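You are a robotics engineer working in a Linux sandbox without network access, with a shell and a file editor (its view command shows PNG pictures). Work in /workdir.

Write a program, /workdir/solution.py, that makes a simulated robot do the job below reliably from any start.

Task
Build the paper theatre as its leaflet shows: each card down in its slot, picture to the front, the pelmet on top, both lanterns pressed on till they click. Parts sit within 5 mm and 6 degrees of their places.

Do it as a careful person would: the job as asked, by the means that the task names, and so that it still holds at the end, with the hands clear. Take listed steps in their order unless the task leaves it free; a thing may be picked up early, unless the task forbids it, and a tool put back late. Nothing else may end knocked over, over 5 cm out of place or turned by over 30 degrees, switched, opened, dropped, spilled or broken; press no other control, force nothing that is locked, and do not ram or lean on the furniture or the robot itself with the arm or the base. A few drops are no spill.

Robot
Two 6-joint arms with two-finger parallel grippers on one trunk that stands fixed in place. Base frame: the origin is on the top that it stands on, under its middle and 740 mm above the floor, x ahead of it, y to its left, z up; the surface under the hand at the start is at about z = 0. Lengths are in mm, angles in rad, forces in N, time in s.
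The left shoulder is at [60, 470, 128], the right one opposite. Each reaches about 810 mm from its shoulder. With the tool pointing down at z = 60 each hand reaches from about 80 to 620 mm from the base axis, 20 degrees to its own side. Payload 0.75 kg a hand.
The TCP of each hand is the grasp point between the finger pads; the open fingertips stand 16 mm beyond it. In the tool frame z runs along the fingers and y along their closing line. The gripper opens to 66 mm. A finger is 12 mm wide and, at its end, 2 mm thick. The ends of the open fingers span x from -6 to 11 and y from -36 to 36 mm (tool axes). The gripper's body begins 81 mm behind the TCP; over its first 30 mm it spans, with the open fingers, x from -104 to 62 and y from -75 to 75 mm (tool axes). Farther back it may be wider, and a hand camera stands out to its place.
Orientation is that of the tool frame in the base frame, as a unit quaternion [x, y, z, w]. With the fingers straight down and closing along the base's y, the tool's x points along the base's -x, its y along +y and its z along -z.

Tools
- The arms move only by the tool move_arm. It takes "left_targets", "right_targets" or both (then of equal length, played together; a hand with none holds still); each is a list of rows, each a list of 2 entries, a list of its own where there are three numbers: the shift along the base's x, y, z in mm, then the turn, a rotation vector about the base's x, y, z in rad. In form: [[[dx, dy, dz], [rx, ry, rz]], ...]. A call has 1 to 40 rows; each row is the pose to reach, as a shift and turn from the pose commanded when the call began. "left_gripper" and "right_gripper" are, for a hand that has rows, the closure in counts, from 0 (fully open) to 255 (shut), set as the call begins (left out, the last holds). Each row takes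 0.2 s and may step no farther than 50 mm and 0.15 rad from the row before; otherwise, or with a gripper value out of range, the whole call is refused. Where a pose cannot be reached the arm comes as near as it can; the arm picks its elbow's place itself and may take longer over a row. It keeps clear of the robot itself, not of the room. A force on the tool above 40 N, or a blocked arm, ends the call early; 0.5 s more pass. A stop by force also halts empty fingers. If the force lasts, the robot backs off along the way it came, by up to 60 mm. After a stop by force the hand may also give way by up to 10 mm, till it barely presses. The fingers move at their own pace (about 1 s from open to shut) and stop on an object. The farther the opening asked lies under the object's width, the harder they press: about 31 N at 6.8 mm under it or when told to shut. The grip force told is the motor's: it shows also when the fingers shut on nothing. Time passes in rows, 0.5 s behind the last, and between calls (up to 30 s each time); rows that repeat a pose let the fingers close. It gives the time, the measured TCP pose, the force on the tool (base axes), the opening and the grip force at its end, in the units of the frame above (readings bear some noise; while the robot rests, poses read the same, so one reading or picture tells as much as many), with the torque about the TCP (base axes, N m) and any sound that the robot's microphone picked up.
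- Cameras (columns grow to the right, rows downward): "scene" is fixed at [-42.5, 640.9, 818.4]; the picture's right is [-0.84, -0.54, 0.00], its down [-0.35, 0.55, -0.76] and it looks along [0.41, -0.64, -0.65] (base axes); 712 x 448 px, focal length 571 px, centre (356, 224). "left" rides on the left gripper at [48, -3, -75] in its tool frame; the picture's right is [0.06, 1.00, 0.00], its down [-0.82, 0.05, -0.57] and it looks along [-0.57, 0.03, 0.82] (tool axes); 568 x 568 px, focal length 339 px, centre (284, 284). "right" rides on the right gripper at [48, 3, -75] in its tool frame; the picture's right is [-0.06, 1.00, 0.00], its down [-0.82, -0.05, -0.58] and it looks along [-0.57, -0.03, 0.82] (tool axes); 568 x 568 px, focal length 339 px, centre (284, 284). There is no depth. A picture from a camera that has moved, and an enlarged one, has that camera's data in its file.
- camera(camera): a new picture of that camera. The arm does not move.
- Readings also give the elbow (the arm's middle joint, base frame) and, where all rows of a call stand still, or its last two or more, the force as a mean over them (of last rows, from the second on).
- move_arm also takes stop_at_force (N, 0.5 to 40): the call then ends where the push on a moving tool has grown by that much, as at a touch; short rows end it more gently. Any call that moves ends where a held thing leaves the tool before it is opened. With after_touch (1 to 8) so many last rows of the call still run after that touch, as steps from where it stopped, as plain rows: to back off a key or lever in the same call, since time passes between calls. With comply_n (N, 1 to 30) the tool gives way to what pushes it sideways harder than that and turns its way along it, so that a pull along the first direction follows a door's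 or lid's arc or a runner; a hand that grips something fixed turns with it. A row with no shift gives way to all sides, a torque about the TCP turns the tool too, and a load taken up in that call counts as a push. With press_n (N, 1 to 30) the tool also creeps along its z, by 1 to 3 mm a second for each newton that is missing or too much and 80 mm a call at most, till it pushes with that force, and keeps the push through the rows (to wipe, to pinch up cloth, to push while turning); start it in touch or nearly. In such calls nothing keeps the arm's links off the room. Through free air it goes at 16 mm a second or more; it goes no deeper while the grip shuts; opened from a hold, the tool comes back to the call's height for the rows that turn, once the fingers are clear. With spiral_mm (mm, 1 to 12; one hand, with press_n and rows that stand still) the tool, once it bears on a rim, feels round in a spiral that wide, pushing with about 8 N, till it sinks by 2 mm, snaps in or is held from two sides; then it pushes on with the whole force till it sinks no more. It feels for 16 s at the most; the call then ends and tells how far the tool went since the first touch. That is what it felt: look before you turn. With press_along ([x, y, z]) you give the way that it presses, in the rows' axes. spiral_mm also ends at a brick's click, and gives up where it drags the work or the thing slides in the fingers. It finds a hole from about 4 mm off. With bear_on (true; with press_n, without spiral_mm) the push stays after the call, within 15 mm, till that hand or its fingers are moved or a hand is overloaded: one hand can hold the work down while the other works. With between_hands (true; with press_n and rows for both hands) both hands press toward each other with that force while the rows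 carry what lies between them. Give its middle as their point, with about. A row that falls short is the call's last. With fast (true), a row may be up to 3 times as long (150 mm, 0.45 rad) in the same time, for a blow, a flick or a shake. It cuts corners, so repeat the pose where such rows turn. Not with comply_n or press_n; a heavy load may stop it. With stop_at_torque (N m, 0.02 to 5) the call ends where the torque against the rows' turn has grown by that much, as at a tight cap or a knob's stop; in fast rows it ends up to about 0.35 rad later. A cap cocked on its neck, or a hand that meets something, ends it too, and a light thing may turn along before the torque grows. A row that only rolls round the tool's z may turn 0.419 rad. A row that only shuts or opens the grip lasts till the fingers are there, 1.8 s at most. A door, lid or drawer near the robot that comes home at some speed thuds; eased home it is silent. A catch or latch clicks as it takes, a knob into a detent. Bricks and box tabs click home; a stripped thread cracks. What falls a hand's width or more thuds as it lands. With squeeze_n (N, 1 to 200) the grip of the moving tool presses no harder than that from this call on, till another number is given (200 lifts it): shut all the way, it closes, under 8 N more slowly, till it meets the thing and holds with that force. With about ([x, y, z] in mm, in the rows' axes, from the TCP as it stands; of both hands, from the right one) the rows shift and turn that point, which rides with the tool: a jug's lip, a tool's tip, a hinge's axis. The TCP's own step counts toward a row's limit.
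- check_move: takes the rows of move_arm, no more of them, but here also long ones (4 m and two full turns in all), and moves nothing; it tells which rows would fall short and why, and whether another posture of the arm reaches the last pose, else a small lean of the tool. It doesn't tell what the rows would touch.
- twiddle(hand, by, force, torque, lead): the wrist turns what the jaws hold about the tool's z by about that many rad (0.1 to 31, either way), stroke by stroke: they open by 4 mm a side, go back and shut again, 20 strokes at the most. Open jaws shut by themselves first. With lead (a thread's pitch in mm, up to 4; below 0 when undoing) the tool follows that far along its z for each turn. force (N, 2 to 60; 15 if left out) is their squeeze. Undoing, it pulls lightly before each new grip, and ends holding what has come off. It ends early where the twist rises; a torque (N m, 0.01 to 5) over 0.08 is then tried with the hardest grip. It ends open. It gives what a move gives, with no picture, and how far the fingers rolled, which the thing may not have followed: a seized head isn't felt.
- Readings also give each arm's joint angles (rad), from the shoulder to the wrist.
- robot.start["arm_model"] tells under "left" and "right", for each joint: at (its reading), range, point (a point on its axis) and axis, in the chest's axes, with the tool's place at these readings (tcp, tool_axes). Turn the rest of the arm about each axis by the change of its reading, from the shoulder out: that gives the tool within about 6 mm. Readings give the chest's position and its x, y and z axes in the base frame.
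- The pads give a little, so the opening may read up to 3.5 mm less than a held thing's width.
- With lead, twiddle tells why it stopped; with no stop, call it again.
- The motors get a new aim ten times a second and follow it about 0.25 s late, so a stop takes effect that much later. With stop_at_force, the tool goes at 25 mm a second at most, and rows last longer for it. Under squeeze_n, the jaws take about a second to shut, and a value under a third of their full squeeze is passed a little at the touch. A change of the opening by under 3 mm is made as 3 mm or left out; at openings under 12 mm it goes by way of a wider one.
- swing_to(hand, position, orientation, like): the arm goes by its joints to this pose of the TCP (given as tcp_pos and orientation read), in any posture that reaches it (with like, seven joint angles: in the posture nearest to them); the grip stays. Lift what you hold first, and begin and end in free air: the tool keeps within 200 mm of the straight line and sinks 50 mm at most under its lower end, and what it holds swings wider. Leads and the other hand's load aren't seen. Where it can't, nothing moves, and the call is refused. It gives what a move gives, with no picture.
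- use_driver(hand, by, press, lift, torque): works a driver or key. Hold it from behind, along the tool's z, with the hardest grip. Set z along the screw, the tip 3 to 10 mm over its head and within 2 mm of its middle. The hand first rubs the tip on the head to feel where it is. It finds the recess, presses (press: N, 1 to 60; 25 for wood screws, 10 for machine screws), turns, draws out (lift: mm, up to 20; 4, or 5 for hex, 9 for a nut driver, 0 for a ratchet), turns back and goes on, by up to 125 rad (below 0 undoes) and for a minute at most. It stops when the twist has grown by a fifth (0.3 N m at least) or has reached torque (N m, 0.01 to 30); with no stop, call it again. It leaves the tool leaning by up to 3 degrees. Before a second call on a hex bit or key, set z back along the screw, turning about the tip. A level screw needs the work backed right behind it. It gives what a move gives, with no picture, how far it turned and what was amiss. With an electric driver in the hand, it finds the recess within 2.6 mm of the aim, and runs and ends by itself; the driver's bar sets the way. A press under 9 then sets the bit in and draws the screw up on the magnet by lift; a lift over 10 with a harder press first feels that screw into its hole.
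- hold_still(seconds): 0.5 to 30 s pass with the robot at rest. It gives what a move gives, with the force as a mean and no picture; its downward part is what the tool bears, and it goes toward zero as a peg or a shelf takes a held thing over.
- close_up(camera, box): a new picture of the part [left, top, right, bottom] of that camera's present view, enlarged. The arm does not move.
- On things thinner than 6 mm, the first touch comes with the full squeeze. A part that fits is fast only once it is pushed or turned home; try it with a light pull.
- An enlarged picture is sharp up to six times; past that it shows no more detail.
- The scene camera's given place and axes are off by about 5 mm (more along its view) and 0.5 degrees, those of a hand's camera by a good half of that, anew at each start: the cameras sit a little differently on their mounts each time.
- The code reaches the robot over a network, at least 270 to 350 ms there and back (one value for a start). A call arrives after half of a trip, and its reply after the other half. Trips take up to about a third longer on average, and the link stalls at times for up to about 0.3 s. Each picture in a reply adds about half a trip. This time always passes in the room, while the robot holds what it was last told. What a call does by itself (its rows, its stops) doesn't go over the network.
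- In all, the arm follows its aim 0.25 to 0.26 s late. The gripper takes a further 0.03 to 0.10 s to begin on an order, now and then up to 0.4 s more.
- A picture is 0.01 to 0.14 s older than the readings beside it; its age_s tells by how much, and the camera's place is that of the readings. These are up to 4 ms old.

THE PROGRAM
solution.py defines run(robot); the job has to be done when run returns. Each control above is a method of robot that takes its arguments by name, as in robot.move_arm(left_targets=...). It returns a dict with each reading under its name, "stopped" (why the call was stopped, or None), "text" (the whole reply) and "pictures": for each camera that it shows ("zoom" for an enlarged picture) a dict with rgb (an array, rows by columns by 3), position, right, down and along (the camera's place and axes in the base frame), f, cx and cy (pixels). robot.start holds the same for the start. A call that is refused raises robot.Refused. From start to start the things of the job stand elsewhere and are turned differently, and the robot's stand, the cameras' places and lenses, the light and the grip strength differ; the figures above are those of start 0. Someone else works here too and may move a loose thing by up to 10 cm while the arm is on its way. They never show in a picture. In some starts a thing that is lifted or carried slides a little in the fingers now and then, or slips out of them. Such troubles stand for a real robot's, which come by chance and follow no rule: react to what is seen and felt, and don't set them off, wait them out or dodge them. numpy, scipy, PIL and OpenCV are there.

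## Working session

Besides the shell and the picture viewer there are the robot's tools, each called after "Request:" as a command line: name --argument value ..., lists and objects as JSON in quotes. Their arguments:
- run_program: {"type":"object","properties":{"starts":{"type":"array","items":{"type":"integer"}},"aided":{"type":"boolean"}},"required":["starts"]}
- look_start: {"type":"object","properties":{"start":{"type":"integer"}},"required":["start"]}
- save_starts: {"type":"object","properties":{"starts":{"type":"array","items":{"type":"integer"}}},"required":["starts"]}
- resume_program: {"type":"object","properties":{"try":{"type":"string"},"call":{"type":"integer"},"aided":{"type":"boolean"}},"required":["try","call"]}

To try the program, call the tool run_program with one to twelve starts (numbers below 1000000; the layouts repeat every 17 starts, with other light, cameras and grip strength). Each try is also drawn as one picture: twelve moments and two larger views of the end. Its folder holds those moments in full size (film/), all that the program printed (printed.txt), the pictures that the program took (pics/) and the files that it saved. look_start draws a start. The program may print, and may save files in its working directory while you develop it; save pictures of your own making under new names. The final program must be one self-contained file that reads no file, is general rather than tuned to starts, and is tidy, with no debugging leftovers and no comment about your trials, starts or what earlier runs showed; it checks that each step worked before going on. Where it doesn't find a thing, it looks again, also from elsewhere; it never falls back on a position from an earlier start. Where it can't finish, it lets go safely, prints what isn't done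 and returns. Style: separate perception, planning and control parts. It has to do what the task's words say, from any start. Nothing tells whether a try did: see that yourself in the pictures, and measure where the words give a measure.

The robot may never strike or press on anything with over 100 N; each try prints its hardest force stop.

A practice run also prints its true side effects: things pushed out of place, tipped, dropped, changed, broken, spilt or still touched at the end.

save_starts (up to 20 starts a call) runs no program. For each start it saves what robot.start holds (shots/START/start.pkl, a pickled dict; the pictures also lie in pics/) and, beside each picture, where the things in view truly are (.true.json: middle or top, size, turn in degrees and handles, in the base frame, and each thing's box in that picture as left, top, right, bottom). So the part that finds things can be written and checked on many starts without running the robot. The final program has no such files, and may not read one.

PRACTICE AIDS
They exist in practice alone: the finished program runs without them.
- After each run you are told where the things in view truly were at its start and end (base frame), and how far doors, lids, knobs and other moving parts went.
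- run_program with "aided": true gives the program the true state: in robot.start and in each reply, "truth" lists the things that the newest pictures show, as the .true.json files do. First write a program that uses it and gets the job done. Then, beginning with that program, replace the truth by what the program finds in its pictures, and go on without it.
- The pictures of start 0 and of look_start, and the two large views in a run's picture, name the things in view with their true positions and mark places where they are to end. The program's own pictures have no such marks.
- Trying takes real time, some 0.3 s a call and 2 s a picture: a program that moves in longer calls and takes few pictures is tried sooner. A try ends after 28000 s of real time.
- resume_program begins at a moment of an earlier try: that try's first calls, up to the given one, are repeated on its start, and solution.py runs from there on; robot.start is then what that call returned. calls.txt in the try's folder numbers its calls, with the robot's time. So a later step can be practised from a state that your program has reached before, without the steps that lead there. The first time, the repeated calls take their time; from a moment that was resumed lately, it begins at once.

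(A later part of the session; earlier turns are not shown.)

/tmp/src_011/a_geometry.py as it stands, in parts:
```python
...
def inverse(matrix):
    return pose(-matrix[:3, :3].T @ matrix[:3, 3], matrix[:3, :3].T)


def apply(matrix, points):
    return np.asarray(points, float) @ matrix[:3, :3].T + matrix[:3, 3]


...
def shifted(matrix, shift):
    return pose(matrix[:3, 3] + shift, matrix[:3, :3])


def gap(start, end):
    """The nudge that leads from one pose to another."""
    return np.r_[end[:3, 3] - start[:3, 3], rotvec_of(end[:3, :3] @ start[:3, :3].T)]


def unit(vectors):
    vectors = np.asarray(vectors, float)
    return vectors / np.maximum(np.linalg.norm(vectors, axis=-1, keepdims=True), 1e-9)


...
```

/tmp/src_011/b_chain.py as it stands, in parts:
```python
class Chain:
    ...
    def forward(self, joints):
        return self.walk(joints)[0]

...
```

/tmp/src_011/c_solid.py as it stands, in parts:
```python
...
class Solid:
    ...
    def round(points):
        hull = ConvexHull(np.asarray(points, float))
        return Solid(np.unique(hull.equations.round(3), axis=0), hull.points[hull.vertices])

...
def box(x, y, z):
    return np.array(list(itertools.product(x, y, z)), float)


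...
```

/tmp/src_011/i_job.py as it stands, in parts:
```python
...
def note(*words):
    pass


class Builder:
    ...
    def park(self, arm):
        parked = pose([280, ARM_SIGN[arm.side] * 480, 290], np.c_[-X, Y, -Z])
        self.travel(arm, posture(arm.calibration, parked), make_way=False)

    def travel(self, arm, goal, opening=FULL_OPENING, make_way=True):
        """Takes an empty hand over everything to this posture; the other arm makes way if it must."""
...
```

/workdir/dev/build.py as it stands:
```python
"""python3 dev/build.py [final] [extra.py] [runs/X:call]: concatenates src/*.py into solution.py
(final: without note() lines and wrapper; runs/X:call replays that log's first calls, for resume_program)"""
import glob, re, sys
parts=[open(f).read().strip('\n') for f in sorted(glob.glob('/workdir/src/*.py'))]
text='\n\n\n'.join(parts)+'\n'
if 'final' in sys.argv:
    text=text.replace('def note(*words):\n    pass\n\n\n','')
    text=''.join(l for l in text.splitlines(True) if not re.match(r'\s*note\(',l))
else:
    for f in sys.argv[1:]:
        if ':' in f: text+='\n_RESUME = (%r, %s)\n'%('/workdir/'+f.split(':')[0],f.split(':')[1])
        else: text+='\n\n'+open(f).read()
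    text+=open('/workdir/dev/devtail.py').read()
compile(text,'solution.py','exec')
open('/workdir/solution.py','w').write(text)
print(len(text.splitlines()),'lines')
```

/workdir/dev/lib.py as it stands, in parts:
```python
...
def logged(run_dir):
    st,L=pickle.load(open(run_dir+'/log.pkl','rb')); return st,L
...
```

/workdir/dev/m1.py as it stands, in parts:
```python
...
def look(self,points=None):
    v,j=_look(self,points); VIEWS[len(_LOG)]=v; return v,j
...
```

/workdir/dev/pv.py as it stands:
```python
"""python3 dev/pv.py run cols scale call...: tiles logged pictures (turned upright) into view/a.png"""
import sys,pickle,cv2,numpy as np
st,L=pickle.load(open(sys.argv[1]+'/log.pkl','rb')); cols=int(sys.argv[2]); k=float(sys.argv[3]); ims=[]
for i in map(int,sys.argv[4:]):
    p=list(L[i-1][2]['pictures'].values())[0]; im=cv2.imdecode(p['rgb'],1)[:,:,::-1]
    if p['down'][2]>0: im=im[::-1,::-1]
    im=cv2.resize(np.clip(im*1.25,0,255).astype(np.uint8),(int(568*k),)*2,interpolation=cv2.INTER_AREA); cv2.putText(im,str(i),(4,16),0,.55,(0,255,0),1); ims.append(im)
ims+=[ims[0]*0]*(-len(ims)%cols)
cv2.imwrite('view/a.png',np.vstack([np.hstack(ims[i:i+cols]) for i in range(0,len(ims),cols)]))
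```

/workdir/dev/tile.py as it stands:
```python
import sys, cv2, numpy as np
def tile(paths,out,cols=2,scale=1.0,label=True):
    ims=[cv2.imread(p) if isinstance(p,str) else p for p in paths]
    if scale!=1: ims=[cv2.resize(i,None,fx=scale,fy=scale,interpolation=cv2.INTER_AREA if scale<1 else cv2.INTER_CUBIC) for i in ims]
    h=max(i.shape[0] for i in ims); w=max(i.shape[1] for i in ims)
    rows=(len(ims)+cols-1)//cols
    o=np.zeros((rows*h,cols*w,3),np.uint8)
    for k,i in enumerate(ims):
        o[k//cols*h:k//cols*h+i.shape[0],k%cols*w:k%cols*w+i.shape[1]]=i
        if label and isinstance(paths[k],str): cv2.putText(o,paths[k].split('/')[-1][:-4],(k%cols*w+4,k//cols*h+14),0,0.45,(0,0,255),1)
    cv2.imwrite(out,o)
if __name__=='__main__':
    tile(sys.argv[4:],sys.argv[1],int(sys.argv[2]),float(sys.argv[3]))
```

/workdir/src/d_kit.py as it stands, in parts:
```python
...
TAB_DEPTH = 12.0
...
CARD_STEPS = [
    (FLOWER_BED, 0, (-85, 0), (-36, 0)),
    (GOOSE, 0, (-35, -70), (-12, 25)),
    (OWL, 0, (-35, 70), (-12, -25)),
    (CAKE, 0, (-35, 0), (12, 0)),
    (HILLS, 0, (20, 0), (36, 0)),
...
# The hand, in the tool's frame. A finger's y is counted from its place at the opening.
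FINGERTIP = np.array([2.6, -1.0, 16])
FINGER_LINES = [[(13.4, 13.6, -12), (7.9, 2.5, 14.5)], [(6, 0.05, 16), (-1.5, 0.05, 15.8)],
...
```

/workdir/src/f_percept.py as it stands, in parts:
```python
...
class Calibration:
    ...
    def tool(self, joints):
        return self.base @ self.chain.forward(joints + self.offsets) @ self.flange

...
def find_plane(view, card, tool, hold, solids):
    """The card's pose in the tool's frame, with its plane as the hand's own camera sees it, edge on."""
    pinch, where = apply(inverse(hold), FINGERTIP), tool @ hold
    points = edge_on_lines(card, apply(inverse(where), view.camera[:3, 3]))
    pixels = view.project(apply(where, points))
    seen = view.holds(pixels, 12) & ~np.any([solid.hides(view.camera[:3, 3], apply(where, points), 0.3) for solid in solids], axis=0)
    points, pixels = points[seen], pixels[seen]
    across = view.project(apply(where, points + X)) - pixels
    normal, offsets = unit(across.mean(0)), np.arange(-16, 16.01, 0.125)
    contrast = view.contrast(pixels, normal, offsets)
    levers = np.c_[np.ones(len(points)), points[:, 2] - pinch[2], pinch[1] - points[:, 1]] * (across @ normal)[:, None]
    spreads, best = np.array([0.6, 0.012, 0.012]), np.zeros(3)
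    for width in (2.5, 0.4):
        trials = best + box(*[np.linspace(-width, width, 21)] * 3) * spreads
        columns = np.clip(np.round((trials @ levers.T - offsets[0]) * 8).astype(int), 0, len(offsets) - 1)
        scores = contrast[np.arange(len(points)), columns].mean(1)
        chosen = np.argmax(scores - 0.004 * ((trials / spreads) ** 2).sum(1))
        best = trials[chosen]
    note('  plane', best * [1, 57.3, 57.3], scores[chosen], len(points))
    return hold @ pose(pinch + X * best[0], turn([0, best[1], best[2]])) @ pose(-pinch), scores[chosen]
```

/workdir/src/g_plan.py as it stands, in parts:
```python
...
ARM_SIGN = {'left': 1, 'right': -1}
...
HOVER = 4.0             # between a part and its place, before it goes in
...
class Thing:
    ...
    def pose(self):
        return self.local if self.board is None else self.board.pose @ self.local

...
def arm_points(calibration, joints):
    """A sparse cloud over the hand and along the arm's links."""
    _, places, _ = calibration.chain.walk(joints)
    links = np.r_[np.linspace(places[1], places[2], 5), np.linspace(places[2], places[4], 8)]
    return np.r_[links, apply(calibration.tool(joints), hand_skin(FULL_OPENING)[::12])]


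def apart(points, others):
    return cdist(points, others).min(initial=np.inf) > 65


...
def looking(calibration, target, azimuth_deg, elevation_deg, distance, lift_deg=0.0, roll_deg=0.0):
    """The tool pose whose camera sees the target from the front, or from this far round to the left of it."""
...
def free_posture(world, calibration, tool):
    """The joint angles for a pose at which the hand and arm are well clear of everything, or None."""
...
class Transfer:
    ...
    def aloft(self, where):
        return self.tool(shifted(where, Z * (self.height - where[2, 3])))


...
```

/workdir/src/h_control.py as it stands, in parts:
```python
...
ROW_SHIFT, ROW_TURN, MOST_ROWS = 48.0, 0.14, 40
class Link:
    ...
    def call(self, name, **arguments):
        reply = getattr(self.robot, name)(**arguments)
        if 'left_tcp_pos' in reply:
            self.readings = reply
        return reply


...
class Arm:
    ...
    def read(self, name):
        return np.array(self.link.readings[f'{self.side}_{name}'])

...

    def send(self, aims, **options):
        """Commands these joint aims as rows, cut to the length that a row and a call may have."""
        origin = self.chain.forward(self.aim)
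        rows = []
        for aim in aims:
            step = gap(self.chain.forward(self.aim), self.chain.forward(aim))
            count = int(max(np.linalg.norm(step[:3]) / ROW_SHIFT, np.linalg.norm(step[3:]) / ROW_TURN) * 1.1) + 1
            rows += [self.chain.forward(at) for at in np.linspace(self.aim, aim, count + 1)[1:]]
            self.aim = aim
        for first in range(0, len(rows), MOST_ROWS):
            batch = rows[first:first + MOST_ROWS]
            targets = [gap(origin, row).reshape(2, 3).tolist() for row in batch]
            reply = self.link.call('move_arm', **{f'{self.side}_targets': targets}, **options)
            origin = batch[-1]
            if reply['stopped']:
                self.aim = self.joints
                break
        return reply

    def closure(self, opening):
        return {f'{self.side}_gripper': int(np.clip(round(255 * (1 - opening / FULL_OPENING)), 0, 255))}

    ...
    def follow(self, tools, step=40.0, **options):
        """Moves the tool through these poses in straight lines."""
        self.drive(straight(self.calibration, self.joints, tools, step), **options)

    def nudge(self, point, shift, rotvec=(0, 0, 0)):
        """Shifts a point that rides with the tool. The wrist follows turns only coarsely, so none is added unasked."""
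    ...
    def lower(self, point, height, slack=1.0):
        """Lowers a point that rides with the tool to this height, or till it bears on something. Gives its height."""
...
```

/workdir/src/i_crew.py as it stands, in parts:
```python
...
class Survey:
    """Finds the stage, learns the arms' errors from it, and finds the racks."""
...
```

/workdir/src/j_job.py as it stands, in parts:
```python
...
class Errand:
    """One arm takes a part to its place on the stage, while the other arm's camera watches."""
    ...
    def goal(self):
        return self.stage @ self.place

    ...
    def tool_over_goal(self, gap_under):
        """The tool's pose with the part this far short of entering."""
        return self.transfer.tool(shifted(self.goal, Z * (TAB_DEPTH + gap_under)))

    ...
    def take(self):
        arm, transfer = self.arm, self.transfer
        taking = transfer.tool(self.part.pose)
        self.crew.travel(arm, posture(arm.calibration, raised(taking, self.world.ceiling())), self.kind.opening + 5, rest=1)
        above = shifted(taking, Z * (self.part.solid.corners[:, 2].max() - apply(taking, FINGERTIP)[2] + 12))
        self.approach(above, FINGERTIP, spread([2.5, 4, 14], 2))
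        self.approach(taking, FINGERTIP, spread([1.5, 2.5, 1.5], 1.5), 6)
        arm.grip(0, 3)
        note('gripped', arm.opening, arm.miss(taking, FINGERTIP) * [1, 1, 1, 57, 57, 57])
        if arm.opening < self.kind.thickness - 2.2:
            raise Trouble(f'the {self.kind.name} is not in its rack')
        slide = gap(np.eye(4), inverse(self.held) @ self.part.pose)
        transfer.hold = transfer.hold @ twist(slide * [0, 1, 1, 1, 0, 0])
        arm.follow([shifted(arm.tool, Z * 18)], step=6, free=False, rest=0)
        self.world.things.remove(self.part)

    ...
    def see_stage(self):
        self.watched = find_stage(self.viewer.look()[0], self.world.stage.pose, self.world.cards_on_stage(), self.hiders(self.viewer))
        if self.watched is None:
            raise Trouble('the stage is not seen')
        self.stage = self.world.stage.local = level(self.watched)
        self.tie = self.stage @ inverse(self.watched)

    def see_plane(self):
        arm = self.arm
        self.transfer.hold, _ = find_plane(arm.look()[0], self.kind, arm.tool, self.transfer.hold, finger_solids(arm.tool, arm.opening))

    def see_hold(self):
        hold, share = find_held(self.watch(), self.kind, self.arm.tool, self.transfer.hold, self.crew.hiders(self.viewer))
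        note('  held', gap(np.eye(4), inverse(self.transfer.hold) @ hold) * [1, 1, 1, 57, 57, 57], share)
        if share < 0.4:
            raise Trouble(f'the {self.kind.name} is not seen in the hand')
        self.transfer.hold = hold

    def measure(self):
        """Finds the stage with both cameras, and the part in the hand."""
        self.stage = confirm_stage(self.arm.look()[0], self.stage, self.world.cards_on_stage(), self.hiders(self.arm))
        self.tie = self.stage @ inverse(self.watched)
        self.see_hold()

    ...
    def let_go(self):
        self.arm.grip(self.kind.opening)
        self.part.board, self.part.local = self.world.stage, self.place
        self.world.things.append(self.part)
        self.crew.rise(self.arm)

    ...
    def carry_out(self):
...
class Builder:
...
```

```bash
cd /workdir
cat > dev/sm.py <<'EOF'
"""python3 dev/sm.py run...: per part: arm, tilt, attempts"""
import sys,re
for run in sys.argv[1:]:
    out=[]
    for l in open(run+'/notes.txt'):
        w=l.split()
        if len(w)<2: continue
        if w[1]=='plan': out.append([' '.join(w[2:w.index('tilt')])+w[w.index('tilt')+1][:-3],0,w[0]])
        if w[1]=='own' and out: out[-1][1]+=1
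    print(run,'; '.join(f'{c}{a} x{b}' for a,b,c in out))
EOF
python3 dev/sm.py runs/016*; grep -e plane -e own runs/016_start4/notes.txt | cut -c1-70 | head -40; tail -22 runs/016_start4/notes.txt | cut -c1-90; python3 - <<'EOF'
exec(open('/workdir/dev/lib.py').read())
st,L=logged('runs/016_start4')
for i,(n,a,r) in enumerate(L,1):
    if r.get('stopped'): print(i,r['stopped'],r['left_tcp_pos'],r['right_tcp_pos'],list(a))
print(L[-1][2]['text'][:900])
EOF
```

```text
runs/016_start1 [38]flower bed left24 x3; [114]goose right24 x3; [177]owl left40 x7
runs/016_start16 [37]flower bed left16 x1; [65]goose left16 x4; [171]owl left32 x3; [243]cake left24 x1; [282]hills left24 x7
runs/016_start4 [35]flower bed right16 x2; [83]goose right8 x6; [182]owl right40 x4; [263]cake right16 x1; [292]hills right24 x1; [333]fir tree right0 x1; [363]fir tree right0 x1; [395]blossom tree right0 x1; [421]blossom tree right0 x1; [451]night sky right40 x0
[45]   plane [-0.05  0.14 -0.23] 0.55 254
[48]   own [-1.09 -0.1  -1.68  0.11  0.1  -0.11] 0.88 111
[65]   plane [0.17 0.24 0.06] 0.52 175
[68]   own [-1.05 -0.61 -1.8   0.1   0.1  -0.09] 0.89 109
[93]   plane [ 0.2  -0.03  0.07] 0.61 75
[96]   own [-2.08  1.15 -2.48  0.01  0.06  0.  ] 0.97 120
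[108]   plane [-0.22  0.17  0.54] 0.75 71
[111]   own [-1.78  1.04 -2.61  0.01  0.07 -0.01] 0.94 122
[122]   plane [-0.08 -0.06 -0.23] 0.72 113
[125]   own [-2.11  1.36 -2.58  0.01  0.07 -0.01] 0.95 122
[136]   plane [-0.23 -0.14  0.01] 0.72 103
[139]   own [-2.12  1.35 -2.56  0.01  0.06 -0.02] 0.97 122
[150]   plane [ 0.32  0.23 -0.28] 0.70 84
[153]   own [-1.59  0.98 -2.5   0.    0.07 -0.  ] 0.97 124
[165]   plane [-0.05 -0.08  0.08] 0.72 120
[168]   own [-1.98  0.98 -2.61 -0.    0.06  0.  ] 0.97 122
[192]   plane [-0.3   0.43 -0.14] 0.68 220
[195]   own [ 0.68  1.66 -0.9   0.14  0.04  0.05] 0.89 174
[215]   plane [ 0.38  0.11 -0.07] 0.72 136
[218]   own [ 0.67  1.52 -0.81  0.13  0.06  0.07] 0.86 175
[230]   plane [ 0.02  0.03 -0.08] 0.75 212
[233]   own [ 0.55  2.04 -0.72  0.14  0.04  0.08] 0.85 176
[245]   plane [-0.05  0.14 -0.03] 0.76 130
[248]   own [ 0.46  2.14 -0.57  0.17  0.08  0.04] 0.85 176
[274]   plane [ 0.1  -0.03 -0.38] 0.63 129
[277]   own [-1.13  0.12 -1.91  0.05 -0.02 -0.02] 0.89 98
[316]   plane [-0.1   0.11 -0.06] 0.55 348
[319]   own [ 0.71  0.5  -1.24  0.08  0.03  0.14] 0.90 80
[344]   plane [-0.05  0.28 -0.27] 0.58 101
[347]   own [-1.93 -0.8  -2.1  -0.06 -0.03  0.11] 0.86 86
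[376]   plane [ 0.2  -0.09 -0.18] 0.44 100
[379]   own [-0.23 -1.24 -1.19  0.05 -0.03 -0.04] 0.57 99
[405]   plane [ 0.22 -0.06 -0.45] 0.72 96
[408]   own [-2.42 -0.49 -2.35 -0.09  0.02  0.08] 0.62 72
[433]   plane [ 0.    0.09 -0.06] 0.48 140
[436]   own [-0.63 -1.36 -0.98  0.05 -0.    0.06] 0.66 83
[472]     glide [ -0.12  -2.19 -21.08  -1.77   0.63   0.62]
[473]     glide [ -0.28  -2.05 -21.03  -1.29   0.79   0.97]
[474]     glide [ -3.4   -1.92 -21.27  -1.69   1.22   1.07]
[475]     glide [ -5.13  -2.28 -21.43  -1.87   1.1    1.8 ]
[476]     glide [ -1.57  -2.14 -21.4   -1.46   1.58   0.33]
[477]     glide [  0.02  -2.31 -21.2   -2.15   0.66   0.41]
[478]     glide [  2.3   -2.2  -21.15  -1.04   0.61   0.29]
[479]     glide [ -1.42  -1.97 -21.24  -1.6    1.08   0.34]
[480]     glide [ -1.48  -1.94 -21.16  -1.37   1.15   0.76]
[483]     glide [  0.22  -2.32 -21.23  -1.28   0.71  -0.09]
[484]     glide [ -0.8   -2.3  -21.39  -2.08   1.01   0.19]
[485]     glide [  1.75  -2.27 -20.93  -1.28   1.02   0.38]
[486]     glide [ -1.71  -2.13 -21.27  -1.68   1.66   0.39]
[487]     glide [  3.    -2.13 -20.91  -0.93  -0.     0.31]
[488]     glide [ -0.92  -2.21 -21.26  -1.36   0.46   0.33]
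[489]     glide [ -4.35  -2.38 -21.45  -1.95   0.36   0.92]
[490]     glide [ -2.54  -2.04 -21.16  -1.37   0.88   0.99]
[491]     glide [ -1.16  -2.1  -21.16  -2.     1.48   1.31]
[492]     glide [  1.1   -1.98 -20.88  -1.44   1.4    1.58]
[493]     glide [  1.71  -2.24 -21.36  -1.65   2.26  -0.05]
[494]     glide [  3.13  -2.36 -20.92  -0.95   0.34  -0.51]
[497] gripped 0.00 [  1.66  -2.6  -21.38  -0.48   0.65  -0.12]
460 stopped in row 5 (right hand): the force on the tool passed its limit at 40 N (the readings are from after the stop); the commanded pose is now the measured one [273.3, 469.9, 296.0] [354.7, 65.3, 138.4] ['right_targets']
475 stopped in row 6 (right hand): the force on the tool passed its limit at 40 N (the readings are from after the stop); the commanded pose is now the measured one [273.2, 470.0, 296.1] [358.6, 66.0, 138.4] ['right_targets']
489 stopped in row 3 (right hand): the force on the tool passed its limit at 40 N (the readings are from after the stop); the commanded pose is now the measured one [273.2, 470.0, 296.2] [358.1, 66.0, 138.4] ['right_targets']
clock: 879.0
left_tcp_pos: [273.2, 470.0, 296.2]
left_orientation: [-0.004, 1.0, -0.01, -0.011]
left_contact_force: [-0.8, -0.8, -0.5]
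left_mean force: [0.17, -0.05, 0.08]
left_moment: [0.01, 0.0, -0.02]
left_gripper_width: 66.1
left_gripper_force: 0.1
left_joint angles: [-0.017, -0.44, 0.0, 1.772, 0.019, 1.833, -0.005]
left_elbow: [-13.8, 469.1, 425.0]
right_tcp_pos: [352.9, 66.2, 138.8]
right_orientation: [0.703, -0.644, -0.209, -0.217]
right_contact_force: [-6.9, -9.9, 9.1]
right_mean force: [-7.27, -10.26, 9.11]
right_moment: [0.43, -0.03, -0.22]
right_gripper_width: 0.0
right_gripper_force: 22.9
right_joint angles: [0.96, 0.597, 0.0, 1.108, 0.426, 0.969, -0.86]
right_elbow: [185.0, -291.8, 343.0]
right joints allow a turn about the tool's z of: [3.84, -2.094]
chest position: [0.1, 0.1, 128.0]
chest axes: [[1.0, 0.0, 0.0001], [0.0, 1.0, 0.0], [-0.0001, 0.0, 1.0]]
stops so far: 3, the
```

```bash
cd /workdir && python3 - <<'EOF'
p='src/d_kit.py'; s=open(p).read()
s=s.replace("FINGERTIP = np.array([2.6, -1.0, 16])","FINGERTIP = np.array([2.6, -0.6, 16])")
open(p,'w').write(s)
p='src/f_percept.py'; s=open(p).read()
s=s.replace("np.array([0.6, 0.012, 0.012])","np.array([0.8, 0.012, 0.012])")
open(p,'w').write(s)
p='src/j_job.py'; s=open(p).read()
s=s.replace("self.kind.opening + 5, rest=1","self.kind.opening + 13, rest=1")
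open(p,'w').write(s)
EOF
cat > dev/x2.py <<'EOF'
def _trim(arm, tool, point):
    """down to the hover, then x by tangential nudges"""
    for k in range(8):
        miss = arm.miss(tool, point)
        note('    trim', miss * [1, 1, 1, 57, 57, 57])
        r = unit((tool[:3, 3] - arm.chain.points[0]) * [1, 1, 0]); t = np.cross(Z, r)
        if -miss[2] > 3.5:
            arm.nudge(point, np.r_[0.8 * miss[:2], 0.6 * miss[2]]); continue
        if abs(miss[0]) < 0.6: return
        arm.nudge(point, t * miss[0] / t[0] * 1.0 + t * np.sign(miss[0] / t[0]) * 0.3)

def _wiggle(arm, foot, ax, ay, force, cycles=2, n=8):
    c = arm.chain.forward(arm.aim); sign = ARM_SIGN[arm.side]
    rows = [c, c]
    for i in range(1, cycles * n + 1):
        a = 2 * np.pi * i / n
        rows.append(shifted(c, np.array([ax * np.sin(a / 2 * (2 / cycles)), sign * ay * np.sin(a), 0])))
    rows += [c, c]
    r = arm.link.call('move_arm', **{f'{arm.side}_targets': [gap(c, x).reshape(2, 3).tolist() for x in rows]}, press_n=force, press_along=[0, 0, -1])
    arm.aim = arm.joints
    return r

def _strokes(e, foot):
    arm = e.arm; sign = ARM_SIGN[arm.side]; top = e.goal[2, 3]
    def at(): return apply(inverse(e.goal) @ arm.tool, foot)
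    arm.lower(foot, top - 5, 0.8)
    for step in (3, 3, -4, -4, 4, 4):
        if at()[2] < -3.5: break
        arm.nudge(foot, np.array([-1.5 * at()[0], sign * step, -0.7])); note('    stroke', at())
    if at()[2] < -3.5: arm.lower(foot, top - 11.5)

def _build(self):
    crew = self.crew
    Survey(crew).carry_out()
    for index, count in ((2, 18), (5, 9)):
        part, slot = self.world.cards[index], CARD_STEPS[index][3]
        e = Errand(crew, part, pose([*slot, 0])); arm, viewer, transfer, start = e.arm, e.viewer, e.transfer, part.pose
        vantage = e.vantage()
        if apart(arm_points(viewer.calibration, vantage), transfer.taking): crew.travel(viewer, vantage, rest=0)
        elif not apart(arm_points(viewer.calibration, viewer.joints), np.r_[transfer.taking, transfer.placing]): crew.park(viewer)
        e.take()
        arm.follow([transfer.aloft(start), transfer.aloft(shifted(e.goal, -X * 12))], step=30, rest=2)
        if np.abs(viewer.joints - vantage).max() > 0.15: crew.travel(viewer, vantage, make_way=False, rest=0)
        e.see_plane(); e.see_stage()
        for k in range(count + 4):
            how, dx = 'ABC'[k % 3], (0, 1.2, -1.2)[k // 3 % 3] * (k < count)
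            arm.follow([transfer.aloft(e.goal)][:k == 0] + [e.tool_over_goal(HOVER + 16)], step=15, rest=3)
            e.measure()
            foot = apply(transfer.hold, -Z * TAB_DEPTH); hold = transfer.hold; before = e.world.stage.pose
            target = shifted(e.tool_over_goal(3), X * dx)
            arm.follow([shifted(target, Z * 3)], step=12)
            _trim(arm, target, foot)
            aimed = apply(inverse(e.goal) @ arm.tool, foot)
            if how == 'A': _strokes(e, foot)
            if how == 'B': r = _wiggle(arm, foot, 0, 3, 2)
            if how == 'C': r = _wiggle(arm, foot, 5, 3, 2, cycles=3)
            if how != 'A' and k < 3: note('text', r['text'][-330:].replace('\n', ' | '))
            e.see_hold(); off = gap(e.goal, e.held); ok = off[2] < 6
            if ok and k >= count - 1:
                note('RESULT', part.kind.name, arm.side, how, dx, aimed, 'in', off * [1, 1, 1, 57, 57, 57]); break
            swing = gap(np.eye(4), inverse(hold) @ transfer.hold)[3] * 57
            arm.follow([shifted(arm.tool, Z * 16), shifted(arm.tool, Z * 42)], step=8, free=False, rest=1)
            e.see_stage()
            note('RESULT', part.kind.name, arm.side, how, dx, aimed, 'in' if ok else 'OUT', off[:3], 'swing', swing, 'stage', gap(before, e.world.stage.pose)[:2])
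        e.let_go()
Builder.build = _build
EOF
python3 dev/build.py dev/x2.py
```

```text
1564 lines
```

Request:
run_program --starts '[1,4,16,7]'

```text
start 1: the program ran to its end; ended at 649 s after 360 calls; force stops 0; side effects: none; picture: runs/019_start1/film.png
truly, at the start (base frame, mm): flower bed card middle [234.0, 128.0, 21.0], turned -90.0 degrees; goose card middle [284.0, 58.0, 37.0], turned -90.0 degrees; owl card middle [284.0, 198.0, 40.0], turned -90.0 degrees; cake card middle [284.0, 128.0, 45.0], turned -90.0 degrees; hills card middle [339.0, 128.0, 37.0], turned -90.0 degrees; night sky card middle [406.0, 128.0, 69.0], turned -90.0 degrees; blossom tree card middle [338.0, -278.0, 57.0], turned -90.0 degrees; blossom tree card middle [341.0, -418.0, 57.0], turned -90.0 degrees; fir tree card middle [338.0, -348.0, 60.0], turned -90.0 degrees; fir tree card middle [403.0, -423.0, 60.0], turned -90.0 degrees; curtain card middle [402.0, -350.0, 71.0], turned -90.0 degrees; curtain card middle [406.0, -265.0, 71.0], turned -90.0 degrees; red pelmet middle [284.0, -348.0, 25.0], turned -90.0 degrees; yellow lantern middle [234.0, -327.0, 27.0], turned -102.0 degrees; yellow lantern middle [250.0, -391.0, 27.0], turned -97.0 degrees; theatre stage middle [299.0, -110.0, 15.0], turned -90.0 degrees
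truly, at the end (base frame, mm): flower bed card middle [234.0, 128.0, 21.0], turned -90.0 degrees; goose card middle [284.0, 58.0, 37.0], turned -90.0 degrees; owl card middle [290.0, -128.0, 46.0], turned -90.0 degrees; cake card middle [284.0, 128.0, 45.0], turned -90.0 degrees; hills card middle [339.0, 128.0, 37.0], turned -90.0 degrees; night sky card middle [406.0, 128.0, 69.0], turned -90.0 degrees; blossom tree card middle [338.0, -278.0, 57.0], turned -90.0 degrees; blossom tree card middle [341.0, -418.0, 57.0], turned -90.0 degrees; fir tree card middle [311.0, -53.0, 66.0], turned -90.0 degrees; fir tree card middle [403.0, -423.0, 60.0], turned -90.0 degrees; curtain card middle [402.0, -350.0, 71.0], turned -90.0 degrees; curtain card middle [406.0, -265.0, 71.0], turned -90.0 degrees; red pelmet middle [284.0, -348.0, 25.0], turned -90.0 degrees; yellow lantern middle [234.0, -327.0, 27.0], turned -102.0 degrees; yellow lantern middle [250.0, -391.0, 27.0], turned -97.0 degrees; theatre stage middle [301.0, -103.0, 15.0], turned -90.0 degrees

start 4: the program ran to its end; ended at 639 s after 361 calls; force stops 0; side effects: none; picture: runs/019_start4/film.png
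truly, at the start (base frame, mm): flower bed card middle [184.0, 78.0, 21.0], turned -90.0 degrees; goose card middle [234.0, 8.0, 37.0], turned -90.0 degrees; owl card middle [234.0, 148.0, 40.0], turned -90.0 degrees; cake card middle [234.0, 78.0, 45.0], turned -90.0 degrees; hills card middle [289.0, 78.0, 37.0], turned -90.0 degrees; night sky card middle [356.0, 78.0, 69.0], turned -90.0 degrees; blossom tree card middle [288.0, -328.0, 57.0], turned -90.0 degrees; blossom tree card middle [291.0, -468.0, 57.0], turned -90.0 degrees; fir tree card middle [288.0, -398.0, 60.0], turned -90.0 degrees; fir tree card middle [353.0, -473.0, 60.0], turned -90.0 degrees; curtain card middle [352.0, -400.0, 71.0], turned -90.0 degrees; curtain card middle [356.0, -315.0, 71.0], turned -90.0 degrees; red pelmet middle [234.0, -398.0, 25.0], turned -90.0 degrees; yellow lantern middle [187.0, -350.0, 27.0], turned -111.0 degrees; yellow lantern middle [188.0, -436.0, 24.0], turned 177.0 degrees; album leaflet middle [563.0, 500.0, 133.0], turned -90.0 degrees
truly, at the end (base frame, mm): flower bed card middle [184.0, 78.0, 21.0], turned -90.0 degrees; goose card middle [234.0, 8.0, 37.0], turned -90.0 degrees; owl card middle [222.0, -194.0, 46.0], turned -90.0 degrees; cake card middle [234.0, 78.0, 45.0], turned -90.0 degrees; hills card middle [289.0, 78.0, 37.0], turned -90.0 degrees; night sky card middle [356.0, 78.0, 69.0], turned -90.0 degrees; blossom tree card middle [288.0, -328.0, 57.0], turned -90.0 degrees; blossom tree card middle [291.0, -468.0, 57.0], turned -90.0 degrees; fir tree card middle [246.0, -119.0, 66.0], turned -90.0 degrees; fir tree card middle [353.0, -473.0, 60.0], turned -90.0 degrees; curtain card middle [352.0, -400.0, 71.0], turned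 -90.0 degrees; curtain card middle [356.0, -315.0, 71.0], turned -90.0 degrees; red pelmet middle [234.0, -398.0, 25.0], turned -90.0 degrees; yellow lantern middle [187.0, -350.0, 27.0], turned -111.0 degrees; yellow lantern middle [188.0, -436.0, 24.0], turned 177.0 degrees; theatre stage middle [233.0, -169.0, 15.0], turned -90.0 degrees

start 16: the program ran to its end; ended at 605 s after 342 calls; force stops 0; side effects: none; picture: runs/019_start16/film.png
truly, at the start (base frame, mm): flower bed card middle [234.0, 178.0, 21.0], turned -90.0 degrees; goose card middle [284.0, 108.0, 37.0], turned -90.0 degrees; owl card middle [284.0, 248.0, 40.0], turned -90.0 degrees; cake card middle [284.0, 178.0, 45.0], turned -90.0 degrees; hills card middle [339.0, 178.0, 37.0], turned -90.0 degrees; night sky card middle [406.0, 178.0, 69.0], turned -90.0 degrees; blossom tree card middle [338.0, -228.0, 57.0], turned -90.0 degrees; blossom tree card middle [341.0, -368.0, 57.0], turned -90.0 degrees; fir tree card middle [338.0, -298.0, 60.0], turned -90.0 degrees; fir tree card middle [403.0, -373.0, 60.0], turned -90.0 degrees; curtain card middle [402.0, -300.0, 71.0], turned -90.0 degrees; curtain card middle [406.0, -215.0, 71.0], turned -90.0 degrees; red pelmet middle [284.0, -298.0, 25.0], turned -90.0 degrees; theatre stage middle [299.0, -60.0, 15.0], turned -90.0 degrees; theatre leaflet middle [600.0, 8.0, 133.0], turned -86.0 degrees; paper rosette middle [224.0, 365.0, 11.0], turned -90.0 degrees
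truly, at the end (base frame, mm): flower bed card middle [234.0, 178.0, 21.0], turned -90.0 degrees; goose card middle [284.0, 108.0, 37.0], turned -90.0 degrees; owl card middle [282.0, -81.0, 46.0], turned -91.0 degrees; cake card middle [284.0, 178.0, 45.0], turned -90.0 degrees; hills card middle [339.0, 178.0, 37.0], turned -90.0 degrees; night sky card middle [406.0, 178.0, 69.0], turned -90.0 degrees; blossom tree card middle [338.0, -228.0, 57.0], turned -90.0 degrees; blossom tree card middle [341.0, -368.0, 57.0], turned -90.0 degrees; fir tree card middle [309.0, -6.0, 66.0], turned -91.0 degrees; fir tree card middle [403.0, -373.0, 60.0], turned -90.0 degrees; curtain card middle [402.0, -300.0, 71.0], turned -90.0 degrees; curtain card middle [406.0, -215.0, 71.0], turned -90.0 degrees; red pelmet middle [284.0, -298.0, 25.0], turned -90.0 degrees; yellow lantern middle [249.0, -276.0, 27.0], turned -72.0 degrees; theatre stage middle [294.0, -56.0, 15.0], turned -91.0 degrees; theatre leaflet middle [600.0, 8.0, 133.0], turned -86.0 degrees

start 7: the program ran to its end; ended at 621 s after 358 calls; force stops 0; side effects: none; picture: runs/019_start7/film.png
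truly, at the start (base frame, mm): flower bed card middle [234.0, 178.0, 21.0], turned -90.0 degrees; goose card middle [284.0, 108.0, 37.0], turned -90.0 degrees; owl card middle [284.0, 248.0, 40.0], turned -90.0 degrees; cake card middle [284.0, 178.0, 45.0], turned -90.0 degrees; hills card middle [339.0, 178.0, 37.0], turned -90.0 degrees; night sky card middle [406.0, 178.0, 69.0], turned -90.0 degrees; blossom tree card middle [338.0, -228.0, 57.0], turned -90.0 degrees; blossom tree card middle [341.0, -368.0, 57.0], turned -90.0 degrees; fir tree card middle [338.0, -298.0, 60.0], turned -90.0 degrees; fir tree card middle [403.0, -373.0, 60.0], turned -90.0 degrees; curtain card middle [402.0, -300.0, 71.0], turned -90.0 degrees; curtain card middle [406.0, -215.0, 71.0], turned -90.0 degrees; red pelmet middle [284.0, -298.0, 25.0], turned -90.0 degrees; yellow lantern middle [247.0, -284.0, 27.0], turned -101.0 degrees; yellow lantern middle [232.0, -362.0, 27.0], turned -85.0 degrees; theatre leaflet middle [556.0, 19.0, 133.0], turned -89.0 degrees
truly, at the end (base frame, mm): flower bed card middle [234.0, 178.0, 21.0], turned -90.0 degrees; goose card middle [284.0, 108.0, 37.0], turned -90.0 degrees; owl card middle [291.0, -84.0, 46.0], turned -91.0 degrees; cake card middle [284.0, 178.0, 45.0], turned -90.0 degrees; hills card middle [339.0, 178.0, 37.0], turned -90.0 degrees; night sky card middle [406.0, 178.0, 69.0], turned -90.0 degrees; blossom tree card middle [338.0, -228.0, 57.0], turned -90.0 degrees; blossom tree card middle [341.0, -368.0, 57.0], turned -90.0 degrees; fir tree card middle [319.0, -9.0, 66.0], turned -91.0 degrees; fir tree card middle [403.0, -373.0, 60.0], turned -90.0 degrees; curtain card middle [402.0, -300.0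, 71.0], turned -90.0 degrees; curtain card middle [406.0, -215.0, 71.0], turned -90.0 degrees; red pelmet middle [284.0, -298.0, 25.0], turned -90.0 degrees; yellow lantern middle [247.0, -284.0, 27.0], turned -101.0 degrees; yellow lantern middle [232.0, -362.0, 27.0], turned -85.0 degrees; theatre stage middle [304.0, -59.0, 15.0], turned -91.0 degrees
```

```bash
cd /workdir && cat > dev/r2.py <<'EOF'
import sys,re,numpy as np,collections
T=collections.defaultdict(list)
for run in sys.argv[1:]:
    for l in open(run+'/notes.txt'):
        if 'RESULT' not in l: continue
        m=re.match(r'\[(\d+)\] RESULT (.*) (left|right) (\w) (\S+) \[(.*?)\] (\w+) \[(.*?)\](?: swing (\S+) stage \[(.*?)\])?',l)
        n,name,side,how,dx,aim,res,off,sw,stg=m.groups(); aim=np.array(aim.split(),float)
        T[name[:3],how].append((aim[0],aim[1],res=='in',float(sw or 0),np.linalg.norm(np.array((stg or '0').split(),float)),run[-2:].strip('t'),float(off.split()[2])))
for k,v in sorted(T.items()):
    v.sort()
    print(k,sum(x[2] for x in v),'/',len(v),'swing max %.1f'%max(abs(x[3]) for x in v),'stage mean %.1f max %.1f'%(np.mean([x[4] for x in v]),max(x[4] for x in v)),'depth',np.round(np.percentile([x[6] for x in v if x[2]],[50,100]),1))
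    print('   ',' '.join(f"{x[0]:.1f}{'+' if x[2] else '!(y%.1f s%s)'%(x[1],x[5])}" for x in v))
EOF
python3 dev/r2.py runs/019*; grep text runs/019_start1/notes.txt | cut -c1-420 | head -2
```

```text
('fir', 'A') 11 / 13 swing max 1.0 stage mean 0.3 max 1.0 depth [0.5 0.9]
    -1.5!(y-0.0 s7) -1.5+ -1.4+ -0.9+ -0.3+ -0.3+ -0.2+ -0.1+ 0.3+ 0.7+ 1.4!(y-0.8 s1) 1.5+ 1.7+
('fir', 'B') 10 / 12 swing max 1.0 stage mean 0.6 max 1.7 depth [0.  2.9]
    -1.6!(y0.1 s4) -1.5!(y0.7 s16) -1.4+ -0.6+ -0.5+ -0.4+ -0.1+ 0.3+ 1.0+ 1.3+ 1.5+ 1.6+
('fir', 'C') 9 / 12 swing max 1.5 stage mean 0.6 max 2.1 depth [-0.1  3. ]
    -1.7+ -1.3+ -1.0!(y-0.5 s4) -0.8+ -0.5+ -0.2+ 0.1!(y-0.6 s16) 0.3+ 1.1+ 1.1+ 1.3+ 1.4!(y-1.9 s4)
('owl', 'A') 24 / 24 swing max 0.9 stage mean 2.1 max 5.6 depth [0.8 2. ]
    -1.6+ -1.4+ -1.2+ -1.2+ -1.0+ -0.9+ -0.7+ -0.7+ -0.5+ -0.1+ 0.0+ 0.1+ 0.2+ 0.2+ 0.3+ 0.5+ 0.7+ 0.9+ 1.3+ 1.4+ 1.4+ 1.5+ 1.5+ 1.6+
('owl', 'B') 21 / 24 swing max 1.3 stage mean 1.2 max 2.9 depth [0.7 4.1]
    -1.8+ -1.5!(y0.3 s7) -1.4+ -1.2+ -1.1+ -1.0+ -1.0!(y1.1 s16) -0.9+ -0.7+ -0.5+ -0.4+ -0.3+ -0.1+ 0.2+ 0.3+ 0.6+ 0.7+ 0.8+ 1.0+ 1.4+ 1.5+ 1.6+ 1.6+ 1.8!(y0.6 s7)
('owl', 'C') 17 / 24 swing max 1.4 stage mean 0.9 max 3.6 depth [0.5 1.9]
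    -1.5+ -1.4+ -1.2+ -1.1+ -0.8+ -0.7+ -0.7+ -0.7+ -0.5+ -0.4+ -0.3+ -0.1+ 0.1+ 0.2+ 0.2+ 0.3!(y-2.5 s16) 0.8+ 1.3!(y-0.4 s16) 1.5!(y0.3 s4) 1.5!(y0.8 s7) 1.5+ 1.6!(y2.2 s1) 1.7!(y-2.1 s4) 1.8!(y-0.0 s7)
[70] text -0.03] | right_gripper_width: 65.9 | right_gripper_force: 0.0 | right_joint angles: [1.696, -0.157, 0.0, 2.292, -0.764, 1.089, 1.794] | right_elbow: [57.9, -457.8, 434.1] | left joints allow a turn about the tool's z of: [2.269, -3.84] | chest position: [0.1, 0.0, 128.0] | chest axes: [[1.0, 0.0, 0.0001], [0.0, 1.0, 0.0], [-0.0001, 0.0, 1.0]]
[81] text  0.01] | right_gripper_width: 65.9 | right_gripper_force: 0.1 | right_joint angles: [1.696, -0.155, 0.0, 2.292, -0.764, 1.089, 1.794] | right_elbow: [57.9, -457.8, 434.1] | left joints allow a turn about the tool's z of: [2.269, -3.84] | chest position: [0.1, 0.0, 128.0] | chest axes: [[1.0, 0.0, 0.0001], [0.0, 1.0, 0.0], [-0.0001, 0.0, 1.0]]
```

```bash
cd /workdir
cat > dev/x1.py <<'EOF'
def _after(builder, frames):
    crew, world = builder.crew, builder.world
    e = Errand(crew, world.pelmet, pose([-60, 0, 150])); arm, viewer, transfer = e.arm, e.viewer, e.transfer
    print(arm.side); start = world.pelmet.pose
    crew.park(viewer)
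    e.take(); print(arm.opening)
    transfer.height = 230
    arm.follow([transfer.aloft(start), transfer.aloft(shifted(e.goal, -Y * 30))], step=30, rest=3)
    arm.look()
    for az, el, yy in ((90, 0, 100), (75, -8, 90), (110, -5, 90), (125, 5, 60), (25, 5, 0), (40, -12, 60)):
        target = apply(e.held, [0, yy, 3])
        for d in (170, 200, 240, 280, 330):
            j = free_posture(world, viewer.calibration, looking(viewer.calibration, target, az, el, d, 8))
            if j is not None and apart(arm_points(viewer.calibration, j), arm_points(arm.calibration, arm.joints)):
                try: crew.travel(viewer, j, make_way=False)
                except Trouble as t: print(t); continue
                r = 22 if yy > 70 else 50 if yy else 105
                viewer.look(target + box([-r, r], [-r, r], [-r, r]) * 0.8); print(az, el, d, len(_LOG)); break
EOF
python3 dev/build.py dev/x1.py runs/019_start1:38
```

```text
1518 lines
```

Request:
resume_program --try "019_start1" --call 38

```text
start 1: the program ran to its end; ended at 145 s after 2 calls; force stops 0; side effects: none; picture: runs/020_start1/film.png
truly, at the start (base frame, mm): flower bed card middle [234.0, 128.0, 21.0], turned -90.0 degrees; goose card middle [284.0, 58.0, 37.0], turned -90.0 degrees; owl card middle [284.0, 198.0, 40.0], turned -90.0 degrees; cake card middle [284.0, 128.0, 45.0], turned -90.0 degrees; hills card middle [339.0, 128.0, 37.0], turned -90.0 degrees; night sky card middle [406.0, 128.0, 69.0], turned -90.0 degrees; blossom tree card middle [338.0, -278.0, 57.0], turned -90.0 degrees; blossom tree card middle [341.0, -418.0, 57.0], turned -90.0 degrees; fir tree card middle [338.0, -348.0, 60.0], turned -90.0 degrees; fir tree card middle [403.0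, -423.0, 60.0], turned -90.0 degrees; curtain card middle [402.0, -350.0, 71.0], turned -90.0 degrees; curtain card middle [406.0, -265.0, 71.0], turned -90.0 degrees; red pelmet middle [284.0, -348.0, 25.0], turned -90.0 degrees; yellow lantern middle [234.0, -327.0, 27.0], turned -102.0 degrees; yellow lantern middle [250.0, -391.0, 27.0], turned -97.0 degrees; theatre stage middle [299.0, -110.0, 15.0], turned -90.0 degrees
truly, at the end (base frame, mm): flower bed card middle [234.0, 128.0, 21.0], turned -90.0 degrees; goose card middle [284.0, 58.0, 37.0], turned -90.0 degrees; owl card middle [284.0, 198.0, 40.0], turned -90.0 degrees; cake card middle [284.0, 128.0, 45.0], turned -90.0 degrees; hills card middle [339.0, 128.0, 37.0], turned -90.0 degrees; night sky card middle [406.0, 128.0, 69.0], turned -90.0 degrees; blossom tree card middle [338.0, -278.0, 57.0], turned -90.0 degrees; blossom tree card middle [341.0, -418.0, 57.0], turned -90.0 degrees; fir tree card middle [338.0, -348.0, 60.0], turned -90.0 degrees; fir tree card middle [403.0, -423.0, 60.0], turned -90.0 degrees; curtain card middle [402.0, -350.0, 71.0], turned -90.0 degrees; curtain card middle [406.0, -265.0, 71.0], turned -90.0 degrees; red pelmet middle [284.0, -348.0, 25.0], turned -90.0 degrees; yellow lantern middle [234.0, -327.0, 27.0], turned -102.0 degrees; yellow lantern middle [250.0, -391.0, 27.0], turned -97.0 degrees; thumb nut middle [224.0, 425.0, 12.0], turned -90.0 degrees
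right
^^^^^^^^^^^^^^^^^^^^^^^^^^^^^^^^^^^
  File "solution.py", line 1075, in drive
    reply = self.send(aims + aims[-1:] * rest, **options)
  File "solution.py", line 1052, in send
    reply = self.link.call('move_arm', **{f'{self.side}_targets': targets}, **options)
  File "solution.py", line 980, in call
    reply = getattr(self.robot, name)(**arguments)
  File "solution.py", line 1497, in call
    reply = getattr(self._robot, name)(**arguments)
    return self._answer()
           ~~~~~~~~~~~~^^
Refused: row 7 steps farther than a row can; nothing moved
```

```bash
cd /workdir && python3 - <<'EOF'
p='src/h_control.py'; s=open(p).read()
old=s[s.index("    def send("):s.index("    def closure(")]
new='''    def rows_between(self, start, end):
        """Joint aims from one to the other, no farther apart than rows may be."""
        for count in itertools.count(1):
            aims = np.linspace(start, end, count + 1)
            tools = [self.chain.forward(aim) for aim in aims]
            steps = np.array([gap(*pair) for pair in zip(tools, tools[1:])]).reshape(-1, 2, 3)
            if (np.linalg.norm(steps, axis=2) < [ROW_SHIFT, ROW_TURN]).all():
                return list(aims[1:])

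    def send(self, aims, **options):
        """Commands these joint aims, in as many calls as it takes."""
        rows = [row for start, end in zip([self.aim] + aims, aims) for row in self.rows_between(start, end)]
        for first in range(0, len(rows), MOST_ROWS):
            origin, batch = self.chain.forward(self.aim), rows[first:first + MOST_ROWS]
            targets = [gap(origin, self.chain.forward(row)).reshape(2, 3).tolist() for row in batch]
            reply = self.link.call('move_arm', **{f'{self.side}_targets': targets}, **options)
            self.aim = self.joints if reply['stopped'] else batch[-1]
            if reply['stopped']:
                break
        return reply

'''
s=s.replace(old,new)
open(p,'w').write(s)
EOF
python3 dev/build.py dev/x1.py runs/019_start1:38
```

```text
1520 lines
```

Request:
resume_program --try "019_start1" --call 38

```text
start 1: the program ran to its end; ended at 180 s after 15 calls; force stops 0; side effects: pt pelmet is still touched; picture: runs/021_start1/film.png
truly, at the start (base frame, mm): flower bed card middle [234.0, 128.0, 21.0], turned -90.0 degrees; goose card middle [284.0, 58.0, 37.0], turned -90.0 degrees; owl card middle [284.0, 198.0, 40.0], turned -90.0 degrees; cake card middle [284.0, 128.0, 45.0], turned -90.0 degrees; hills card middle [339.0, 128.0, 37.0], turned -90.0 degrees; night sky card middle [406.0, 128.0, 69.0], turned -90.0 degrees; blossom tree card middle [338.0, -278.0, 57.0], turned -90.0 degrees; blossom tree card middle [341.0, -418.0, 57.0], turned -90.0 degrees; fir tree card middle [338.0, -348.0, 60.0], turned -90.0 degrees; fir tree card middle [403.0, -423.0, 60.0], turned -90.0 degrees; curtain card middle [402.0, -350.0, 71.0], turned -90.0 degrees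; curtain card middle [406.0, -265.0, 71.0], turned -90.0 degrees; red pelmet middle [284.0, -348.0, 25.0], turned -90.0 degrees; yellow lantern middle [234.0, -327.0, 27.0], turned -102.0 degrees; yellow lantern middle [250.0, -391.0, 27.0], turned -97.0 degrees; theatre stage middle [299.0, -110.0, 15.0], turned -90.0 degrees
truly, at the end (base frame, mm): flower bed card middle [234.0, 128.0, 21.0], turned -90.0 degrees; goose card middle [284.0, 58.0, 37.0], turned -90.0 degrees; owl card middle [284.0, 198.0, 40.0], turned -90.0 degrees; cake card middle [284.0, 128.0, 45.0], turned -90.0 degrees; hills card middle [339.0, 128.0, 37.0], turned -90.0 degrees; night sky card middle [406.0, 128.0, 69.0], turned -90.0 degrees; blossom tree card middle [338.0, -278.0, 57.0], turned -90.0 degrees; blossom tree card middle [341.0, -418.0, 57.0], turned -90.0 degrees; fir tree card middle [338.0, -348.0, 60.0], turned -90.0 degrees; fir tree card middle [403.0, -423.0, 60.0], turned -90.0 degrees; red pelmet middle [241.0, -132.0, 234.0], turned -91.0 degrees; yellow lantern middle [234.0, -327.0, 27.0], turned -102.0 degrees; yellow lantern middle [250.0, -391.0, 27.0], turned -97.0 degrees; theatre stage middle [299.0, -110.0, 15.0], turned -90.0 degrees; theatre leaflet middle [539.0, -53.0, 133.0], turned -91.0 degrees; paper rosette middle [224.0, 315.0, 11.0], turned -90.0 degrees
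right
9.8
90 0 170 49
110 -5 170 51
125 5 200 53
```

```bash
cd /workdir && python3 dev/pv.py runs/021_start1 2 1.2 47 49 51 53
```

```text
(no output)
```

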